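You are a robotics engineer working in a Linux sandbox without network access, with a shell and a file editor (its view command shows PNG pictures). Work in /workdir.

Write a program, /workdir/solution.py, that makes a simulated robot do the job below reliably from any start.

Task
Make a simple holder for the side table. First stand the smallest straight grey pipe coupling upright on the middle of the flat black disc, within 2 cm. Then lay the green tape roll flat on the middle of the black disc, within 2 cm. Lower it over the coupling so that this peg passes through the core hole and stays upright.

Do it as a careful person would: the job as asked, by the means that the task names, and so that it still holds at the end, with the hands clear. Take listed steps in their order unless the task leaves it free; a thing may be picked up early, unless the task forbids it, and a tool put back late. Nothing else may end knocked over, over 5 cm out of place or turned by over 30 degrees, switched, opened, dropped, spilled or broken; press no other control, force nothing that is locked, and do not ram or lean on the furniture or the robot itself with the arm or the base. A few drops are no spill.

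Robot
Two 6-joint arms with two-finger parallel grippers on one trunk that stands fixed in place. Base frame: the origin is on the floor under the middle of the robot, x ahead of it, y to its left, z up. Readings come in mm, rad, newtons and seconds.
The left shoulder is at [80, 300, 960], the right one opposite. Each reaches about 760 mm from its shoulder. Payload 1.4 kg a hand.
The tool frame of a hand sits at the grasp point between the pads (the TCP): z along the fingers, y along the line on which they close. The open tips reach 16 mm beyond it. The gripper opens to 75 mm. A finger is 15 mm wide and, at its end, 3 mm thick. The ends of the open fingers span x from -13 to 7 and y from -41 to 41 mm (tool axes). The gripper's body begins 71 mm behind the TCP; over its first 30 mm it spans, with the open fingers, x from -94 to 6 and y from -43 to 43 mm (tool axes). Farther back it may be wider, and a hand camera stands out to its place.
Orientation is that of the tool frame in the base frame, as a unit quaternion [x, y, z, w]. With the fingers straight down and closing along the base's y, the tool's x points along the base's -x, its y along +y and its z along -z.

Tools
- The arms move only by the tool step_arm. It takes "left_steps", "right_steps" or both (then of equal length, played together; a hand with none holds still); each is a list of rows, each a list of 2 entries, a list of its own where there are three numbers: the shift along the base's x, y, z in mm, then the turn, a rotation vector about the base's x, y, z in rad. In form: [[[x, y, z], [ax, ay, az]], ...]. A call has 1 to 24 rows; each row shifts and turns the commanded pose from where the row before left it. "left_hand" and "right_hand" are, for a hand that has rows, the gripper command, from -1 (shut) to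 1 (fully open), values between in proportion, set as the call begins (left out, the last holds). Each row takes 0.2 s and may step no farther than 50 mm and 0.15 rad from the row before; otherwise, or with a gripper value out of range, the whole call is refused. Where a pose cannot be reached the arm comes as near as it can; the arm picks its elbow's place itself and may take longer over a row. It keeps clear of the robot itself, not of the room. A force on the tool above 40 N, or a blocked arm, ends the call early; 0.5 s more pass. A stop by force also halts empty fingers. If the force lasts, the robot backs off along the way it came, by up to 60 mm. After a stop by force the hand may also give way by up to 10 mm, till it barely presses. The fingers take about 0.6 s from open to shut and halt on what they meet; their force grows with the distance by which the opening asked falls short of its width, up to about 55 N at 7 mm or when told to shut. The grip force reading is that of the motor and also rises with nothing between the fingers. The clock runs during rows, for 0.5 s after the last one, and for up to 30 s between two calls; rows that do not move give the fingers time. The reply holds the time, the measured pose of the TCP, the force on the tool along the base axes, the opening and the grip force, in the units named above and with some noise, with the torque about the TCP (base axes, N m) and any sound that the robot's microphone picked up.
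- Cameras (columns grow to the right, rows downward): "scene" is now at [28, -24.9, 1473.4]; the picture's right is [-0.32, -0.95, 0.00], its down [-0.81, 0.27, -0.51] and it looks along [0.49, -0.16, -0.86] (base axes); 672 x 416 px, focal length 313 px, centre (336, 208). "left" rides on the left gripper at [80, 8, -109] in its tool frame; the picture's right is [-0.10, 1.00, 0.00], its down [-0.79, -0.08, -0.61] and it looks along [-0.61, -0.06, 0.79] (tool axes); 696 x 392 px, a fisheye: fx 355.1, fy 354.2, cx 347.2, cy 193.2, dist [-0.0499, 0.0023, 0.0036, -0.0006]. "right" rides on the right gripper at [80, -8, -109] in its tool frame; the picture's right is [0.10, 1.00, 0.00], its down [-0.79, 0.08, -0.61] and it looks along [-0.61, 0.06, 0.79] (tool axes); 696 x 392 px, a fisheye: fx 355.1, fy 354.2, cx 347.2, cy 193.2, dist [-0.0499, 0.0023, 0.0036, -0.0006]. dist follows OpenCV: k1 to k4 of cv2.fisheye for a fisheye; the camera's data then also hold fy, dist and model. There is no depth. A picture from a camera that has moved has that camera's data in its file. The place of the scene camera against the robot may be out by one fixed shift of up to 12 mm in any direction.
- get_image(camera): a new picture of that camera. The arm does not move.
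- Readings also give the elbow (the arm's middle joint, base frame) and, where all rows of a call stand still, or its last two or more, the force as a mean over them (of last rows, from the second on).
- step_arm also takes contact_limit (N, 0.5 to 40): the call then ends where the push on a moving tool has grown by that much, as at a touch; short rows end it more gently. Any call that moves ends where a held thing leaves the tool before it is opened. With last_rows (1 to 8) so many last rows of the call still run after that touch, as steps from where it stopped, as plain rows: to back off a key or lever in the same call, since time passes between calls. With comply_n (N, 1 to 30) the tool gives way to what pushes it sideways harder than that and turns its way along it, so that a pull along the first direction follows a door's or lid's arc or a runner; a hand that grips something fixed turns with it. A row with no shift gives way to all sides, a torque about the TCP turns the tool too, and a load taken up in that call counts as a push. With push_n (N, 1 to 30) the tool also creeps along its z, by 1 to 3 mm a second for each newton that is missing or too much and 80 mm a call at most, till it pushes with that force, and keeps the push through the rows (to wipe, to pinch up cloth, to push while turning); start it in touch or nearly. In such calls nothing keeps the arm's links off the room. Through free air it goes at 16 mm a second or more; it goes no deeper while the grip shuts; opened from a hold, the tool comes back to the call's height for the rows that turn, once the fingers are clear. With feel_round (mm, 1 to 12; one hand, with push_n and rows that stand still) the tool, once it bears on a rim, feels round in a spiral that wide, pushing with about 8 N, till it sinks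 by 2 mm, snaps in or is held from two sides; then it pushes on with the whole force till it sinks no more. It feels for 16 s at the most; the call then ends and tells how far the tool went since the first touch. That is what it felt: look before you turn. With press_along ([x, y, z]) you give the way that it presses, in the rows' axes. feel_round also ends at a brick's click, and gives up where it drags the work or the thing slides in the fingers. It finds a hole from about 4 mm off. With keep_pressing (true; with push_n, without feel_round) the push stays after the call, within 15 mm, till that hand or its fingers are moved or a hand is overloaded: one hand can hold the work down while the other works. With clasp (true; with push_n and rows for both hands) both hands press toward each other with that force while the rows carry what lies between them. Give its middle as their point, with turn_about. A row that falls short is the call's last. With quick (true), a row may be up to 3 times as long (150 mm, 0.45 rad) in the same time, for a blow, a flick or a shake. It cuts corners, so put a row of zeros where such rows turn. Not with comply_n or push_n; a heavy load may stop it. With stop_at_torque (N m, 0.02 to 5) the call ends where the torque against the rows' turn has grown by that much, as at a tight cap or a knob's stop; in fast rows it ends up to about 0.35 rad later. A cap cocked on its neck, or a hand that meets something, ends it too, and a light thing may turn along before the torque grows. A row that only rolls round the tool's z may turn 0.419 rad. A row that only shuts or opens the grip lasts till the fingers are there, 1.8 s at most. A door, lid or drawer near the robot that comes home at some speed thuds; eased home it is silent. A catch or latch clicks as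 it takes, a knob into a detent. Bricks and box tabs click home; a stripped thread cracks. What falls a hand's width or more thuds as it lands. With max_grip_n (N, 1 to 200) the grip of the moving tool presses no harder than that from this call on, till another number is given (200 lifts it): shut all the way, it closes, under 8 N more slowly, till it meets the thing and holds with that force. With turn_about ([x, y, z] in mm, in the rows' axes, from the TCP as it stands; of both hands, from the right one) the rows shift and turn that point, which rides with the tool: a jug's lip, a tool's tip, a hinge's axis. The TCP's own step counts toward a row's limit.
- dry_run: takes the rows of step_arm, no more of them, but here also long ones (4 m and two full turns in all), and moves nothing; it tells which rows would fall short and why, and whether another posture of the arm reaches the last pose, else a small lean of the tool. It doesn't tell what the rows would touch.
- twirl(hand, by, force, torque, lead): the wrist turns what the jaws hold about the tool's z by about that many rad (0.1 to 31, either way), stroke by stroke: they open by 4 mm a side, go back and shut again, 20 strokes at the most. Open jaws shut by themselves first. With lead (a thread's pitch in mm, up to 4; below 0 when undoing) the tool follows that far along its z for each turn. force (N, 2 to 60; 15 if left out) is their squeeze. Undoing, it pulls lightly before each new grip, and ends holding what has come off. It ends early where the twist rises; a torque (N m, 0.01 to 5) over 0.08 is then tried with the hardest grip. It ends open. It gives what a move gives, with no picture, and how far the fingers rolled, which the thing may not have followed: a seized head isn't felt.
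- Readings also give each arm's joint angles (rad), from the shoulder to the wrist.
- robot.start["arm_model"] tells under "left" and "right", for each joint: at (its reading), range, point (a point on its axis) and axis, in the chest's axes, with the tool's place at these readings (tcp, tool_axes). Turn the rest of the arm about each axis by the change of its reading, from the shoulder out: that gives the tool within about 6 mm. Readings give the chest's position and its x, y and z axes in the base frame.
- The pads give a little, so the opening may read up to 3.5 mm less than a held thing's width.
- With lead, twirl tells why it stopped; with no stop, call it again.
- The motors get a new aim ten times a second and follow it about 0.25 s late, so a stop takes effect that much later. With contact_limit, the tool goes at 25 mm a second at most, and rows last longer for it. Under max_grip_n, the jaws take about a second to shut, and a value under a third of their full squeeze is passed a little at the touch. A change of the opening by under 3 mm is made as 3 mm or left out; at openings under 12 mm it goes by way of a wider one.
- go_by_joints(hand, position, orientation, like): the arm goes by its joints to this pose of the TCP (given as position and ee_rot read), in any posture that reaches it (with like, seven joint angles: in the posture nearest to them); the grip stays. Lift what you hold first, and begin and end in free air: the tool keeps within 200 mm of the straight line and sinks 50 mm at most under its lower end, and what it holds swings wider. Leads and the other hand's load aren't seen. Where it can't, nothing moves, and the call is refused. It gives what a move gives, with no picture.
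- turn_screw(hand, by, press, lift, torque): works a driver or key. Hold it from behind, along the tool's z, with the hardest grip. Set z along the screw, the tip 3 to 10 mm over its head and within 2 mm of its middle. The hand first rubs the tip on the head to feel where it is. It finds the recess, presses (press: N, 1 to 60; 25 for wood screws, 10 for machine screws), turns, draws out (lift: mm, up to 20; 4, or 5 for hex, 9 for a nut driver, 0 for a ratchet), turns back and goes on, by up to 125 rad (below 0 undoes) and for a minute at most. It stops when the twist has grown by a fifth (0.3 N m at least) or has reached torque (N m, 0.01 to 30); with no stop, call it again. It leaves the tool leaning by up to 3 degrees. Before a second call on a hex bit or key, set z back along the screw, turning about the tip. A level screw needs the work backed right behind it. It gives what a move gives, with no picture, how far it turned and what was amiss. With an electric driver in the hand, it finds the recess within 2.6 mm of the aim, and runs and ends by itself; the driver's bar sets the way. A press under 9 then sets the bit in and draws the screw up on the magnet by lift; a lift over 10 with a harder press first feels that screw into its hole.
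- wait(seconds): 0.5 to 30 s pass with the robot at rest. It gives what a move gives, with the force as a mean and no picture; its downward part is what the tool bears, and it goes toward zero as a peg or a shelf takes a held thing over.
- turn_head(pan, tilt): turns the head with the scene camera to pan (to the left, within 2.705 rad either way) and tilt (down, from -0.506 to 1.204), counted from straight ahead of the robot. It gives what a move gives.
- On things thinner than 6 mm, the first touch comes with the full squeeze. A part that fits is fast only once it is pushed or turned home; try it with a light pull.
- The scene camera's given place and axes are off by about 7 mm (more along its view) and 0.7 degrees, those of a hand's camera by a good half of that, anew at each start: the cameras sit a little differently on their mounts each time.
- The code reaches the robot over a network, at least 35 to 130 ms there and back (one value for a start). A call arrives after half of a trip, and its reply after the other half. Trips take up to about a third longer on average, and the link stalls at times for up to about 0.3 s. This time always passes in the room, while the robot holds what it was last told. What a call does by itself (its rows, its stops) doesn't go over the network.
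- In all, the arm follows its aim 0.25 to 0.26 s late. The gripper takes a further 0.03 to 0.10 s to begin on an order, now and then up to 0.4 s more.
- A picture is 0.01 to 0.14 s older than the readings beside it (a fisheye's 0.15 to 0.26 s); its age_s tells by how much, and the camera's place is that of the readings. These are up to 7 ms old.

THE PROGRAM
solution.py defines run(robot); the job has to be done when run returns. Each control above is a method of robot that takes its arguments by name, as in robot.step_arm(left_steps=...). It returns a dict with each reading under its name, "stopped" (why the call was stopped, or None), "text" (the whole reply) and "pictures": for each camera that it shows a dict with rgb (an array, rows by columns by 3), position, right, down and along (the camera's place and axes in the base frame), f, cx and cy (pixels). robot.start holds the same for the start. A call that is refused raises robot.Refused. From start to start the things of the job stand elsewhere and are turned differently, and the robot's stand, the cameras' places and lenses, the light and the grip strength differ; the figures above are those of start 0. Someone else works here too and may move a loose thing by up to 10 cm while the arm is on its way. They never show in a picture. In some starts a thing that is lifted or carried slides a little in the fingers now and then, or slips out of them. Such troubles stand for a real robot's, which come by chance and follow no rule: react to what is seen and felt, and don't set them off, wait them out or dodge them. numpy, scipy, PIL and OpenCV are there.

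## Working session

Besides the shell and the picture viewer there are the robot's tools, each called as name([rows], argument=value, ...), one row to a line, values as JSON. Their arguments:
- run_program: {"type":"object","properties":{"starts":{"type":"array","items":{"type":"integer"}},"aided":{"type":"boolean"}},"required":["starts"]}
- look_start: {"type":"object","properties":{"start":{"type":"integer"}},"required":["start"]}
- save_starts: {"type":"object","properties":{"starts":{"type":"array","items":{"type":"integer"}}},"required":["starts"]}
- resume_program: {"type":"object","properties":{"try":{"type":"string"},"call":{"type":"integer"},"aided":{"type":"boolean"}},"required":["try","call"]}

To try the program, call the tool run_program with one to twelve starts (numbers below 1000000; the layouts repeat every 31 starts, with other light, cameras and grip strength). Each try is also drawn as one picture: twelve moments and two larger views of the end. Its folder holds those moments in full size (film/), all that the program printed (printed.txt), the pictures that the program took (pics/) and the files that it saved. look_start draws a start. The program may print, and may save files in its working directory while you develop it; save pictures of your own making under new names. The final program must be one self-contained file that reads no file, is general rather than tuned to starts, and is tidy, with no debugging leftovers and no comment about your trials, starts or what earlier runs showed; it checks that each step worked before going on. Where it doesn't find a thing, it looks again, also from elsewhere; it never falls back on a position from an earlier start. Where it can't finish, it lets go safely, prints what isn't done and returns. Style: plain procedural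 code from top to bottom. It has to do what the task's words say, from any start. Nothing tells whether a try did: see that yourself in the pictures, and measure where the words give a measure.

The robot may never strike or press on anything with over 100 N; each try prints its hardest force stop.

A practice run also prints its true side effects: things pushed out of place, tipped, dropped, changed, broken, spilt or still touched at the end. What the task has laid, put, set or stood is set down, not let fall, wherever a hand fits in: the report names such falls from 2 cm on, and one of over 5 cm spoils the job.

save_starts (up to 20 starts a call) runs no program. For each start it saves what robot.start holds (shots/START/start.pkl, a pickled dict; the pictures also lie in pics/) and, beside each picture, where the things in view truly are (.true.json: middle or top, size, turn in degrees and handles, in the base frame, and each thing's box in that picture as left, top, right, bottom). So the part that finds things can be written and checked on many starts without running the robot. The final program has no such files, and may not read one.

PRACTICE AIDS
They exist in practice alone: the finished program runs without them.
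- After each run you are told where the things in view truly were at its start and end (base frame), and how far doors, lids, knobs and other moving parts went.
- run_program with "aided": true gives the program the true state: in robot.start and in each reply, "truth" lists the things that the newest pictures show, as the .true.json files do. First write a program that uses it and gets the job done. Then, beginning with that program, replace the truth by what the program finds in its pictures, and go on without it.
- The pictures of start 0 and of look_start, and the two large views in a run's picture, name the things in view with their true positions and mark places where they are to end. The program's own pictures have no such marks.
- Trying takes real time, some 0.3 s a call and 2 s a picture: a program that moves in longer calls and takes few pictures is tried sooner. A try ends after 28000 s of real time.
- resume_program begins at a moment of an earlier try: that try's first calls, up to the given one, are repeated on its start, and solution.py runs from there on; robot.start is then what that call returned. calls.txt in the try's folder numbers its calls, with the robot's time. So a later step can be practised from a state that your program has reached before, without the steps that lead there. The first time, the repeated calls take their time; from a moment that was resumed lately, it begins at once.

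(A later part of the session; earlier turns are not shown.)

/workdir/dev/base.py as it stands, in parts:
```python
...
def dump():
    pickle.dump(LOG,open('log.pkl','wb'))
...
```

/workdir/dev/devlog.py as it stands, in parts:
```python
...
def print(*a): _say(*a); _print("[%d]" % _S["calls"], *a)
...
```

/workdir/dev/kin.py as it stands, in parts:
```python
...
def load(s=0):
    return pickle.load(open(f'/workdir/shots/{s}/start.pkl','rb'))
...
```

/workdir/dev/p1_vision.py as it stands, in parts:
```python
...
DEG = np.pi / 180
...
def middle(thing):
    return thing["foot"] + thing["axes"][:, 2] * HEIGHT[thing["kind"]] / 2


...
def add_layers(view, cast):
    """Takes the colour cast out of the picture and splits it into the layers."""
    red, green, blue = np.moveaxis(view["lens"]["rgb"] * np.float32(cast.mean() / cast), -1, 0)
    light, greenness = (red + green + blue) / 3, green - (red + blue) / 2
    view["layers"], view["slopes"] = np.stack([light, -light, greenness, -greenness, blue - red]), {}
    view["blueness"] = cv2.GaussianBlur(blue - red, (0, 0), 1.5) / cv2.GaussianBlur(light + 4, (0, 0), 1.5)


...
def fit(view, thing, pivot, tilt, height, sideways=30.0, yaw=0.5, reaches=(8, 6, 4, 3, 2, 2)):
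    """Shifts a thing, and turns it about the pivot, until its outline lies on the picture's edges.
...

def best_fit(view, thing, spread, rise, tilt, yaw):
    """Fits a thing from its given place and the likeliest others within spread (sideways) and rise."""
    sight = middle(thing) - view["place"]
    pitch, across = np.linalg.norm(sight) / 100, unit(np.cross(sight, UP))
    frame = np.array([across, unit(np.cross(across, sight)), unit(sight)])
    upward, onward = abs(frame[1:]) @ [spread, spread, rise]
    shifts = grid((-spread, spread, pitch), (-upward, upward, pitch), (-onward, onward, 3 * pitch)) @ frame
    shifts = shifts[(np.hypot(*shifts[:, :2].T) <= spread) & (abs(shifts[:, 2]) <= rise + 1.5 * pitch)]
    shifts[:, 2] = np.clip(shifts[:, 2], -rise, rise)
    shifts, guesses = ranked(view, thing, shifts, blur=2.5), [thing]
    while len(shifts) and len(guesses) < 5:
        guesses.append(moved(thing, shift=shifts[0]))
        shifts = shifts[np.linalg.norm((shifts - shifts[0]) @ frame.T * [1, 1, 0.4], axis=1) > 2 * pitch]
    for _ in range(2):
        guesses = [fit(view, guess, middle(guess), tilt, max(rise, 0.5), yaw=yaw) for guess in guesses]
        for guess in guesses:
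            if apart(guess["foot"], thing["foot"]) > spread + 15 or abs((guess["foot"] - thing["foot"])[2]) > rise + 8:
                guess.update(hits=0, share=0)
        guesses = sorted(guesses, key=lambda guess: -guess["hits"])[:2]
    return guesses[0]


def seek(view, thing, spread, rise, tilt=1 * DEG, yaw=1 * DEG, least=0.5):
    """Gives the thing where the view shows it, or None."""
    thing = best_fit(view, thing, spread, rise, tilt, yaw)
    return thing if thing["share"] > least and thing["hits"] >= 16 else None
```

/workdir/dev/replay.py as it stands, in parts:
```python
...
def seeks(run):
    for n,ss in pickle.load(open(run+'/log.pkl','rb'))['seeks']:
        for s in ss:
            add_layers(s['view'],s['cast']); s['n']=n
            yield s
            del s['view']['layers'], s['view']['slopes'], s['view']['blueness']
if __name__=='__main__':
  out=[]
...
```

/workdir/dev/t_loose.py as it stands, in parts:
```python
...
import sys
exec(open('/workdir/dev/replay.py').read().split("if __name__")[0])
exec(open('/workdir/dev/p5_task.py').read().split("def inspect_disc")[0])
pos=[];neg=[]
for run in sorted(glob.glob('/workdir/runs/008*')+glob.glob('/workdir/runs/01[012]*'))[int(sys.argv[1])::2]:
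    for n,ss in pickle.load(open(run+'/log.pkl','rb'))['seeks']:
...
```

```bash
cd /workdir/runs; awk '/thread roll/{c=1} c' 013_start49/dev.txt | awk '/carry call/{c=1} c' | grep -v " disc \|load in" | cut -c1-150 | sed -n 12,140p
```

```text
    116 t161 l cmd [ 62.4 -20.    1.3]  at [719.7, 82.6, 964.9] F [-16.   5.  -2.] g 60.2 
lower call 116
    117 t162 l cmd [-0.3 -0.3 -3. ]  at [720.7, 81.8, 960.0] F [ 8. -3.  2.] g 60.2 
    118 t163 l cmd [ 0.  0. -3.]  at [719.2, 82.7, 944.0] F [-6.  1. -2.] g 60.2 
  pic 24 roll foot [724.4  80.3 921.4] moved [-0.1  0.   0. ] lean [0.6 1.3] share 0.93 63 err [ 1.6 -1.8 11.9] tilt 2
  pic 24 peg foot [727.1  78.5 878.1] moved [-0.3 -0.8  0.3] lean [-0.  0.] share 0.89 50 err [ 2.1 -1.5 11.7] tilt 1
line_up call 120
    121 t166 l cmd [ 1.9 -1.3  7.4]  at [722.8, 80.5, 961.2] F [-11.   4.  -2.] g 60.0 
    122 t167 l cmd [-1.1 -0.1  0. ]  at [720.2, 80.7, 943.6] F [10. -4.  1.] g 59.8 
    123 t168 l cmd [ 1.2 -0.4  8. ]  at [721.5, 80.7, 963.4] F [-2.  0. -0.] g 59.8 
  pic 25 roll foot [729.3  78.1 940.7] moved [ 2.1 -0.7 -0.2] lean [0.7 1.2] share 0.93 63 err [ 7.5 -4.  14.2] tilt 1
  pic 25 peg foot [731.9  76.2 880.4] moved [0.3 0.3 0.7] lean [0.  0.1] share 0.72 47 err [ 6.9 -3.8 14. ] tilt 1
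line_up call 125
    126 t172 l cmd [ 1.9 -1.3  0. ]  at [721.5, 80.4, 964.5] F [-0.  0.  0.] g 59.8 
    127 t172 l cmd [ 1.9 -1.2  0. ]  at [721.5, 80.4, 964.2] F [-3.  2. -0.] g 59.8  left hand out of reach, approached as far as the arm can: row 1 (
    128 t173 l cmd [ 1.9 -1.2  0. ]  at [722.5, 80.1, 963.0] F [ 1. -0. -2.] g 59.8 
    129 t174 l cmd [ 1.2 -1.   0. ]  at [721.0, 80.3, 950.8] F [ 1. -1. -2.] g 59.8 
    130 t175 l cmd [ 2.6 -1.2  4.5]  at [721.0, 80.3, 950.8] F [ 1. -1. -2.] g 59.8  left hand out of reach, approached as far as the arm can: row 1 (
    131 t176 l cmd [ 2.6 -1.2  4.5]  at [720.9, 80.3, 951.3] F [ 3.  1. -2.] g 59.8  left hand out of reach, approached as far as the arm can: row 1 (
  pic 26 roll foot [728.1  77.9 928. ] moved [-0. -0. -0.] lean [1.3 2.5] share 0.91 62 err [ 6.5 -5.3 14.4] tilt 3
  pic 26 peg foot [733.3  73.8 879.4] moved [ 0.8 -0.8 -0.8] lean [-0.   0.1] share 0.71 51 err [ 8.4 -6.2 13. ] tilt 1
line_up call 133
    134 t179 l cmd [ 3.6 -2.9  4.5]  at [720.8, 80.2, 951.5] F [ 1. -0. -2.] g 59.8  left hand out of reach, approached as far as the arm can: row 1 (
    135 t180 l cmd [ 3.7 -2.8  4.3]  at [720.4, 79.9, 945.6] F [ 1.  0. -2.] g 59.8  left hand out of reach, approached as far as the arm can: row 1 (
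    136 t181 l cmd [ 4.1 -2.7  8.5]  at [720.0, 79.9, 947.9] F [ 0.  0. -1.] g 59.8  left hand out of reach, approached as far as the arm can: row 1 (
    137 t181 l cmd [ 4.4 -2.7  6.9]  at [720.7, 79.8, 944.0] F [ 1. -0. -4.] g 59.8  left hand out of reach, approached as far as the arm can: row 1 (
    138 t182 l cmd [ 3.9 -2.6  9.6]  at [719.2, 80.2, 941.6] F [ 1.  0. -4.] g 59.8  left hand out of reach, approached as far as the arm can: row 1 (
    139 t183 l cmd [ 5.1 -2.9 11.4]  at [720.3, 79.6, 954.1] F [ 1. -0. -3.] g 59.8  left hand out of reach, approached as far as the arm can: row 1 (
lower call 139
    140 t184 l cmd [ 2. -2. -3.]  at [721.3, 77.5, 954.6] F [ 0.  0. -3.] g 59.8 
    141 t184 l cmd [ 2.  -0.8 -3. ]  at [722.3, 77.0, 953.3] F [ 1.  0. -1.] g 59.8 
    142 t185 l cmd [ 0.  0. -3.]  at [722.6, 76.9, 952.9] F [-0.  2. -2.] g 59.8 
    143 t186 l cmd [ 0.  0. -3.]  at [723.9, 76.3, 953.8] F [-0.  0. -1.] g 59.8 
    144 t187 l cmd [ 0.  0. -3.]  at [724.0, 76.2, 953.8] F [ 1.  0. -0.] g 59.8 
    145 t188 l cmd [ 0.  0. -3.]  at [724.2, 76.2, 953.2] F [ 1.  1. -0.] g 59.8 
    146 t188 l cmd [0.  0.  8.1]  at [723.8, 76.0, 953.9] F [ 1.  1. -2.] g 59.8 
  pic 27 roll foot [731.6  73.5 930.8] moved [0. 0. 0.] lean [1.  0.9] share 0.93 63 err [ 4.7 -5.6 14.3] tilt 1
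  pic 27 peg foot [729.5  74.6 878.9] moved [-1.1  0.8 -0.7] lean [-0.   0.1] share 0.72 41 err [ 4.5 -5.3 12.5] tilt 1
line_up call 148
    149 t192 l cmd [-1.4  0.8  0. ]  at [723.8, 76.0, 953.9] F [ 0.  1. -2.] g 59.8 
    150 t193 l cmd [-1.4  0.8  0. ]  at [723.6, 76.3, 953.7] F [ 1.  1. -0.] g 59.8 
    151 t194 l cmd [-1.3  0.5  0. ]  at [723.3, 76.4, 962.2] F [-2.  0. -2.] g 59.8 
    152 t195 l cmd [-1.2  0.5  0. ]  at [720.1, 77.3, 959.6] F [-11.   4.  -3.] g 59.8 
    153 t196 l cmd [ 1.  -0.1  0. ]  at [721.8, 77.3, 969.8] F [-7.  3. -3.] g 59.8 
lower call 153
    154 t197 l cmd [-0.3 -0.  -3. ]  at [721.1, 78.3, 953.2] F [-2.  0.  0.] g 59.8 
    155 t197 l cmd [ 0.4 -0.7 -3. ]  at [721.1, 77.0, 953.5] F [ 5. -2.  0.] g 59.8 
    156 t198 l cmd [ 0.4  0.  -3. ]  at [721.4, 76.9, 946.6] F [ 5. -1. -1.] g 59.8 
    157 t200 l cmd [ 0.3  0.1 -3. ]  at [723.0, 76.5, 943.8] F [ 9. -2.  1.] g 58.8 
    158 t200 l cmd [-0.8  0.4 -3. ]  at [722.1, 76.7, 941.2] F [13. -5.  2.] g 58.8 
    159 t201 l cmd [-0.3  0.3 -3. ]  at [722.2, 75.9, 940.8] F [ 9. -3.  2.] g 58.8 
    160 t202 l cmd [-0.4  0.8 -3. ]  at [723.1, 76.1, 941.1] F [13. -4.  2.] g 58.8 
    161 t203 l cmd [-1.1  0.7 -3. ]  at [723.1, 76.1, 940.9] F [10. -3.  2.] g 58.8 
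    162 t203 l cmd [ 0.  0. -3.]  at [722.9, 76.4, 940.6] F [ 8. -2.  4.] g 58.8 
    163 t204 l cmd [ 0.  0. -3.]  at [724.5, 77.8, 940.3] F [-3.  1.  1.] g 58.8 
    164 t205 l cmd [ 0.  0. -3.]  at [724.6, 76.4, 941.0] F [14. -5.  2.] g 58.8 
    165 t206 l cmd [ 0.  0. -3.]  at [725.1, 76.7, 940.6] F [ 7. -2.  2.] g 58.8 
    166 t207 l cmd [ 0.  0. -3.]  at [726.0, 76.2, 940.9] F [10. -3.  3.] g 58.8 
    167 t208 l cmd [ 0.  0. -3.]  at [727.4, 76.6, 941.0] F [14. -5.  3.] g 58.8 
    168 t209 l cmd [ 0.   0.  18.8]  at [718.9, 79.3, 942.5] F [ 2. -1.  0.] g 58.8 
    169 t210 l cmd [ 1.9 -1.6 21. ] [-1.  -1.3 -0. ] at [719.8, 78.3, 953.9] F [-12.   4.  -2.] g 58.8 
    170 t211 l cmd [ 1.3 -0.9  9.7]  at [722.6, 76.7, 977.0] F [-13.   4.  -3.] g 58.8 
    171 t212 l cmd [-1.4  0.6 -9.5]  at [720.1, 78.0, 946.1] F [ 2. -0. -1.] g 58.8 
    172 t213 l cmd [ 0.5 -0.2 12.2] [-0.9 -1.8  0. ] at [721.6, 77.9, 959.8] F [ 8. -2.  1.] g 58.8 
lower call 172
  pic 28 roll foot [731.7  74.4 937. ] moved [ 1.5 -0.5 -0.1] lean [-0.2 -1.3] share 0.88 60 err [ 0.5 -1.6 12.5] tilt 1
  pic 28 peg foot [725.1  79.  878.1] moved [ 0.1  0.4 -0.7] lean [-0.  0.] share 0.77 34 err [ 0.1 -2.  11.7] tilt 1
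line_up call 174
    175 t216 l cmd [-4.6  3.2  0. ]  at [716.4, 80.1, 958.3] F [ 9. -4.  1.] g 58.8 
    176 t217 l cmd [-1.   1.6  0. ]  at [715.2, 80.9, 958.5] F [ 9. -4.  1.] g 58.8 
    177 t218 l cmd [-0.2  1.1  0. ]  at [715.2, 80.9, 958.5] F [ 9. -3. -0.] g 58.8 
    178 t219 l cmd [-0.2  1.1  0. ]  at [715.3, 82.1, 958.9] F [ 9. -5.  0.] g 58.8 
  pic 29 roll foot [725.4  78.6 936.1] moved [-0.  0.  0.] lean [-0.3 -1.2] share 0.88 60 err [ 0.2 -0.4 12.6] tilt 1
  pic 29 peg foot [725.5  79.8 877.8] moved [ 0.7 -0.5 -0.8] lean [-0.1  0.1] share 0.84 42 err [ 0.6 -1.2 11.4] tilt 1
line_up call 180
    181 t222 l cmd [0.1 0.8 0. ]  at [715.2, 82.5, 958.1] F [ 8. -3.  1.] g 58.8 
lower call 181
    182 t223 l cmd [ 0.1  0.5 -3. ]  at [714.9, 83.8, 955.3] F [10. -4.  0.] g 58.8 
    183 t223 l cmd [ 0.4 -0.3 -3. ]  at [715.7, 83.4, 956.1] F [ 7. -2.  0.] g 58.8 
    184 t224 l cmd [-0.2 -0.  -3. ]  at [715.9, 83.2, 952.5] F [ 8. -2.  1.] g 58.8 
    185 t225 l cmd [-0.3  0.1 -3. ]  at [714.4, 83.9, 946.1] F [ 8. -3.  0.] g 58.8 
  pic 30 roll foot [724.4  80.4 923.5] moved [-0.1  0.   0.1] lean [-0.4 -1.3] share 0.91 62 err [ 0.2 -0.5 13. ] tilt 1
  pic 30 peg foot [725.2  79.7 878.3] moved [-1.   0.2  0.1] lean [0.  0.1] share 0.90 56 err [ 0.2 -1.3 11.9] tilt 1
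line_up call 187
    188 t228 l cmd [ 0.5 -0.5  0. ]  at [714.4, 84.0, 946.2] F [ 8. -3.  1.] g 58.8 
    189 t229 l cmd [ 0.6 -0.5  0. ]  at [714.2, 83.8, 946.2] F [-1. -0. -3.] g 58.8 
    190 t230 l cmd [ 0.7 -0.4  0. ]  at [715.1, 83.8, 949.3] F [-4.  1. -3.] g 58.8 
lower call 190
    191 t231 l cmd [-0.  -0.3 -3. ]  at [715.3, 83.6, 949.6] F [ 0. -1. -0.] g 58.8 
    192 t232 l cmd [-0.2 -0.2 -3. ]  at [717.0, 82.5, 951.5] F [ 5. -2.  1.] g 58.8 
    193 t232 l cmd [ 0.  0. -3.]  at [716.3, 82.9, 946.4] F [ 0.  1. -0.] g 58.8 
    194 t233 l cmd [-0.8  0.3 -3. ]  at [716.2, 82.8, 944.3] F [ 6. -2.  1.] g 58.8 
    195 t234 l cmd [-0.8  0.3 -3. ]  at [714.8, 83.3, 934.6] F [ 4. -1.  0.] g 58.8 
    196 t235 l cmd [ 0.1 -0.  -3. ]  at [714.6, 83.8, 931.2] F [ 7. -2. -0.] g 58.8 
    197 t236 l cmd [ 0.3 -0.3 -3. ]  at [714.9, 83.4, 931.8] F [-1.  0. -0.] g 58.8 
    198 t236 l cmd [ 0.1 -0.1 -3. ]  at [716.1, 83.0, 933.3] F [ 5. -2.  0.] g 58.8 
    199 t237 l cmd [ 0.  0. -3.]  at [715.9, 83.3, 929.5] F [ 9. -3. -0.] g 58.8 
    200 t238 l cmd [-0.7  0.  -3. ]  at [715.8, 83.1, 926.7] F [10. -3. -0.] g 58.8 
    201 t239 l cmd [-0.6  0.1 -3. ]  at [714.9, 84.3, 920.9] F [12. -5.  0.] g 58.8 
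    202 t240 l cmd [ 0.  -0.6 -3. ]  at [714.2, 83.8, 917.4] F [ 6. -2.  0.] g 58.8 
    203 t240 l cmd [ 0.4 -0.3 -3. ]  at [714.3, 82.6, 916.6] F [-3.  0.  2.] g 58.8 
    204 t241 l cmd [ 0.3  0.5 -3. ]  at [715.6, 83.5, 918.0] F [ 7. -2.  1.] g 58.8 
    205 t242 l cmd [-0.5 -0.1 -3. ]  at [715.9, 83.2, 918.0] F [ 1. -1.  0.] g 58.8 
    206 t243 l cmd [ 0.  0. -3.]  at [714.6, 83.1, 912.4] F [ 2. -1.  0.] g 58.8 
    207 t243 l cmd [ 0.1  0.2 -3. ]  at [715.7, 83.0, 913.1] F [2. 0. 1.] g 58.8 
    208 t244 l cmd [ 0.  0. -3.]  at [715.1, 83.6, 910.1] F [ 2. -0.  1.] g 58.8 
    209 t245 l cmd [-0.3 -0.1 -3. ]  at [715.8, 83.4, 910.0] F [ 3. -0.  2.] g 58.8 
    210 t246 l cmd [ 0.  0. -3.]  at [715.5, 82.6, 906.9] F [-2.  2.  1.] g 58.8 
    211 t246 l cmd [ 0.  0. -3.]  at [715.5, 82.7, 905.6] F [-6.  2.  2.] g 58.8 
    212 t247 l cmd [ 0.  0. -3.]  at [716.0, 82.3, 904.3] F [ 1. -1.  2.] g 58.8 
    213 t248 l cmd [ 0.  0. -3.]  at [716.0, 82.2, 904.2] F [ 1. -0.  4.] g 58.8 
    214 t249 l cmd [0.  0.  4.4]  at [716.0, 82.5, 904.4] F [-1. -0.  1.] g 58.8 
  pic 31 roll foot [726.5  78.8 882. ] moved [-0.3  0.1 -0.1] lean [-1.1 -3.1] share 0.90 61 err [-1.  -2.  11.5] tilt 3
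let_go call 216
    217 t252 l cmd [0. 0. 0.]  at [716.0, 81.9, 904.2] F [ 2. -1.  3.] g 74.9 
    218 t253 l cmd [ 0.  0. 12.]  at [714.6, 82.2, 903.8] F [-5.  2. -1.] g 74.9 
    219 t255 l cmd [-33.1  11.4  40. ]  at [684.1, 93.3, 941.3] F [ 9. -3. -1.] g 74.9 
    220 t256 l cmd [ 0.   0.  65.9]  at [682.4, 94.0, 1002.7] F [-1.  0. -2.] g 74.9 
    221 t261 l cmd [-422.4  306.     4.5] [-3.3 52.1 42.2] at [263.8, 401.9, 1017.9] F [3. 1. 1.] g 74.9 
scene {'disc': array([752. ,  64.2, 862.3]), 'edge': 490.0, 'roll': array([742.1,  69.2, 862.3]), 'clutter': 142}
    224 t266 l cmd [ 261.  -260.3  -10.7] [  0.8 -14.1 -45.5] at [520.4, 142.9, 1010.5] F [-7.  2. -4.] g 74.9 
    225 t268 l cmd [0. 0. 0.]  at [520.4, 142.8, 1010.6] F [-6.  2. -2.] g 74.9 
  pic 33 roll foot [727.3  72.1 870. ] moved [-7.5  5.7  0.4] lean [-0. -0.] share 0.86 72 err [ 0.3 -8.9  3.5] tilt 1
  pic 33 peg foot [725.8  73.9 870. ] moved [-1.6  1.7 -0. ] lean [0.  0.1] share 0.90 36 err [-0.2 -8.1  3.6] tilt 1
inspected left lean [-1.4  2.6 -0.9] top 863.6 mount [  77.3   10.7 -107. ] 84.0
    228 t274 l cmd [-260.5  257.2  -12. ] [-1.5 16.4 44.8] at [262.3, 396.8, 994.3] F [1. 1. 0.] g 74.9 
Done: the coupling stands on the middle of the disc, with the roll around it.
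cpu 28 pics 33
```

```bash
cd /workdir/dev; python3 show.py 013_start24:14:peg 013_start24:15:peg 013_start24:16:peg 013_start24:17:peg 013_start24:18:peg 013_start24:19:peg; grep "load in" ../runs/013_start49/dev.txt | tail -9; grep -B32 -m1 "pic 16 disc" ../runs/013_start24/dev.txt | cut -c1-160
```

```text
  load in tool [16.1 -0.  17.5] [-85.1  -0.1 -52.5] slack 68 tilt 57.9
  load in tool [16.1 -0.  17.4] [-85.   -0.1 -52.7] slack 7 tilt 56.8
  load in tool [15.  -0.  19.3] [-85.3  -0.1 -52.2] slack 0 tilt 57.2
  load in tool [15.1 -0.  19.3] [-85.3  -0.1 -52.1] slack -0 tilt 55.8
  load in tool [15.1  0.  19.4] [-85.2  -0.1 -52.3] slack -0 tilt 57.3
  load in tool [14.3 -0.  20.8] [-85.3  -0.3 -52.2] slack 10 tilt 59.9
  load in tool [14.3 -0.  20.7] [-85.3  -0.4 -52.2] slack 17 tilt 59.7
  load in tool [14.3 -0.  20.6] [-85.2  -0.3 -52.4] slack 22 tilt 59.7
  load in tool [14.5  0.  20.4] [-85.3  -0.3 -52.2] slack 36 tilt 61.8
    37 t63 l cmd [ 31.1 111.2  -1. ] [ 0.1  0.1 14.1] at [517.9, 313.7, 997.6] F [-5. -1. -2.] g 75.0 
    38 t65 l cmd [0. 0. 0.]  at [518.0, 313.7, 997.7] F [-6. -1. -3.] g 75.0 
  pic 9 peg foot [642.2 323.1 860. ] moved [ 2.4  2.  -1.7] lean [-0.1  1.6] share 0.83 73 err [ 3.7  0.2 -0.4] tilt 0
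PLAN left stand peg cost 0.0 tilt 38 [642. 323.] -> [607. 184.]
pick_up call 40
    41 t68 l cmd [44.2  6.3 -1. ] [  0.4 -12.6   0.9] at [562.4, 319.8, 990.2] F [-2. -1. -1.] g 75.0 
    42 t70 l cmd [0. 0. 0.]  at [563.4, 320.0, 990.5] F [ 5. -1.  2.] g 51.9 
    43 t71 l cmd [ -4.2  -0.1 -44.8]  at [560.4, 320.1, 946.2] F [ 4. -0.  1.] g 51.9 
  pic 10 peg foot [640.4 324.2 862.9] moved [-1.8  1.   1.2] lean [0.3 1.1] share 0.80 70 err [1.7 1.1 2.5] tilt 0
    46 t74 l cmd [ 52.    3.  -21.3]  at [610.2, 322.2, 931.9] F [-7. -2. -2.] g 51.9 
    47 t75 l cmd [ 2.   0.9 -7.1]  at [610.5, 324.0, 924.7] F [-12.  -1.  -1.] g 51.9 
  pic 11 peg foot [641.1 324.9 861.8] moved [ 0.7  0.7 -1.1] lean [0.5 0.4] share 0.83 73 err [2.2 1.7 1.4] tilt 0
    50 t78 l cmd [ 27.4   1.1 -16.7]  at [640.1, 325.3, 910.2] F [-9. -1. -1.] g 51.9 
    51 t79 l cmd [-2.2 -0.6 -2.5]  at [639.6, 325.4, 907.8] F [ 2. -1.  2.] g 51.9 
  pic 12 peg foot [640.6 324.7 863. ] moved [-0.5 -0.1  1.2] lean [ 0.1 -0.1] share 0.81 71 err [1.5 1.7 2.6] tilt 0
    54 t81 l cmd [ -2.2  -0.8 -10.8]  at [635.2, 324.9, 891.6] F [8. 0. 2.] g 51.9 
    55 t82 l cmd [ 2.3 -0.3  5.3]  at [637.4, 324.4, 898.8] F [-6. -1. -0.] g 51.9 
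  pic 13 peg foot [640.4 323.8 863.1] moved [-0.1 -0.9  0.2] lean [ 0.5 -0.1] share 0.84 74 err [1.4 0.7 2.7] tilt 0
    58 t86 l cmd [0. 0. 0.]  at [638.3, 324.7, 899.2] F [3. 0. 3.] g 30.8 
carry call 58
    59 t87 l cmd [ 0.   0.  30.6]  at [637.0, 324.2, 922.7] F [-3.  0. -2.] g 30.8 
  pic 14 peg foot [641.8 322.3 885.2] moved [ 3.1 -2.1 -1.5] lean [-5.6  1.7] share 0.48 42 err [3.4 1.2 1.7] tilt 1
  load in tool [19.1 -2.  32.8] [-63.    9.4 -77.1] slack 39 tilt 37.3
    62 t90 l cmd [-52.7 -64.8   8.4] [ 5.5 -2.  -7.2] at [584.1, 259.7, 928.4] F [ 4. -0. -0.] g 30.8 
    63 t92 l cmd [-51.3 -61.4   2.8] [ 0.  -1.2 -7.1] at [534.8, 197.9, 932.2] F [ 4. -1.  0.] g 30.8 
  pic 15 peg foot [541.3 198.  894.6] moved [ 0.1 -0.3 -0.2] lean [-1.6 -1. ] share 0.49 43 err [ 3.9 -1.5  2.2] tilt 6
  load in tool [19.1 -2.2 33. ] [-61.5  12.  -77.9] slack 128 tilt 39.9
  pic 15 disc foot [607.8 183.7 863.9] moved [ 0.3 -0.4  2.2] lean [ 0.1 -0.3] share 0.89 93 err [ 1.7 -3.3  5. ] tilt 0
    66 t95 l cmd [ 62.9 -14.7  -2.9] [1.7 0.7 0.2] at [595.9, 185.1, 937.3] F [-6.  1. -1.] g 30.8 
    67 t96 l cmd [ 0.9 -1.4 -8.2]  at [597.9, 183.0, 933.1] F [1. 0. 1.] g 30.8 
  pic 16 peg foot [601.6 185.1 897.5] moved [-3.   1.6  2. ] lean [ 6.8 -3.8] share 0.78 69 err [ 0.3 -3.2  3.9] tilt 8
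  load in tool [20.4 -1.1 29.4] [-61.1  -1.7 -79.2] slack 72 tilt 40.4
  pic 16 disc foot [607.  183.7 863.6] moved [-0.4  0.2  0.1] lean [-0.1  0.3] share 0.81 56 err [ 1.  -3.3  4.7] tilt 0
```

View /tmp/m.png

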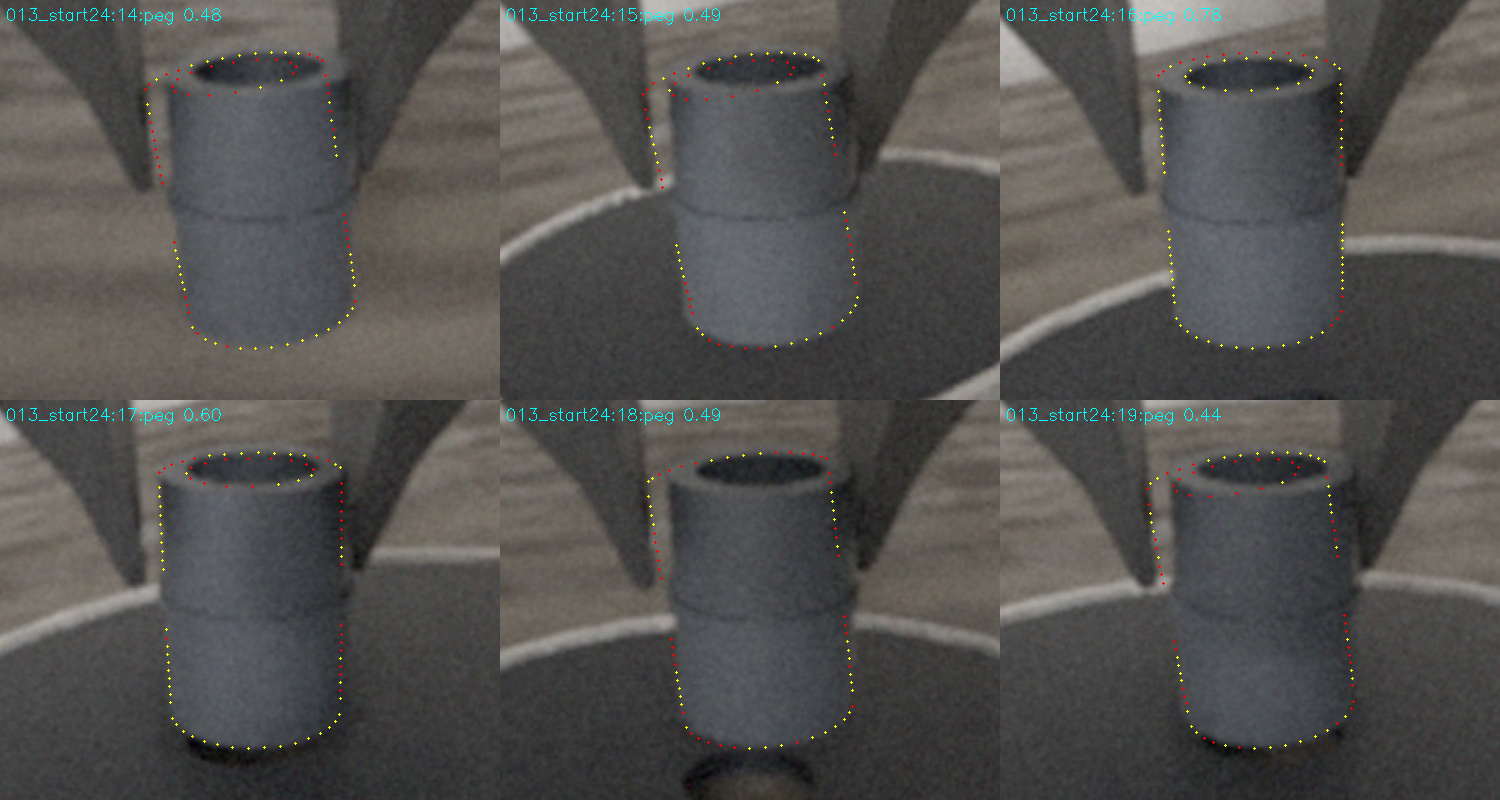

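```bash
cd /workdir/dev; cat > t_hold.py <<'E'
import sys,os
exec(open('/workdir/dev/replay.py').read().split("if __name__")[0])
if not os.path.exists('/tmp/hold.pkl'):
    H=[]
    for run in sorted(glob.glob('/workdir/runs/008*')+glob.glob('/workdir/runs/01[0123]*')):
        for n,ss in pickle.load(open(run+'/log.pkl','rb'))['seeks']:
            s=ss[0];s['name']=run[14:]+':%d'%n
            if s['args'][:2]==(14,14) and abs(s['view']['axes']@s['view']['axes'].T-np.eye(3)).max()<1e-3 and 'peg' in s['thing']['kind']: H.append(s)
    pickle.dump(H,open('/tmp/hold.pkl','wb'))
H=pickle.load(open('/tmp/hold.pkl','rb'))
src=open('/workdir/dev/p1_vision.py').read();src=src[src.index('def best_fit'):src.index('def seek')]
V={'old':src,
'shiftfirst':src.replace('''    for _ in range(2):
        guesses = [fit(view, guess, middle(guess), tilt, max(rise, 0.5), yaw=yaw) for guess in guesses]''','''    for k in range(2):
        guesses = [fit(view, guess, middle(guess), tilt, max(rise, 0.5), yaw=yaw, reaches=r) for guess in guesses for r in ((8, 6, 4, 3, 2, 2),(3,3,3,2,2,2))]'''),
'short':src.replace('yaw=yaw) for guess in guesses]','yaw=yaw,reaches=(4,4,3,3,2,2)) for guess in guesses]')}
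for name in sys.argv[1:]:
    exec(V[name]);o=[];t0=time.time()
    for s in H:
        v=dict(s['view']);add_layers(v,s['cast']);t=best_fit(v,s['thing'],*(*s['args'],DEG)[:4])
        tl=np.degrees(np.arccos(t['axes'][2,2]));e=abs(tl-min(s['truth']['tilt'],180-s['truth']['tilt'])) if s['truth'] and t['kind']=='peg' and s['truth']['size'][2]<45 else 0
        o.append((t['share'],e,s['name']))
    a=np.array([x[:2] for x in o]);print(name,len(o),'share',np.percentile(a[:,0]*100,[0,2,5,25,50]),'tilt err',np.percentile(a[:,1],[50,90,98,100]),'t %.2f'%((time.time()-t0)/len(o)));print('  ',['%s %.2f %.0f'%(n,a,b) for a,b,n in sorted(o)[:8]],flush=True)
E
python3 t_hold.py old; python3 t_hold.py shiftfirst > /tmp/a.txt & python3 t_hold.py short > /tmp/b.txt; wait; cat /tmp/a.txt /tmp/b.txt
```

```text
old 214 share [44.2 48.6 56.9 75.  83.3] tilt err [0.7 3.6 6.1 9.7] t 0.33
   ['013_start24:19 0.44 4', '013_start24:29 0.45 4', '013_start24:27 0.45 5', '013_start24:14 0.48 5', '013_start24:28 0.49 4', '013_start24:18 0.49 5', '013_start24:15 0.49 4', '011_start19:12 0.50 2']
shiftfirst 214 share [44.2 56.5 62.8 76.4 83.3] tilt err [0.6 2.5 5.3 9.4] t 0.51
   ['013_start24:19 0.44 4', '013_start24:15 0.49 4', '011_start19:12 0.50 6', '013_start50:12 0.53 4', '012_start30:23 0.56 7', '013_start48:11 0.57 5', '013_start50:11 0.58 3', '011_start19:11 0.59 2']
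short 214 share [42.  51.7 60.2 76.2 83.3] tilt err [0.7 3.2 5.3 9.4] t 0.31
   ['013_start24:19 0.42 5', '013_start24:29 0.45 4', '011_start19:11 0.47 2', '011_start19:12 0.50 6', '013_start24:15 0.51 4', '013_start50:12 0.53 4', '012_start30:24 0.55 4', '013_start24:28 0.56 0']
```

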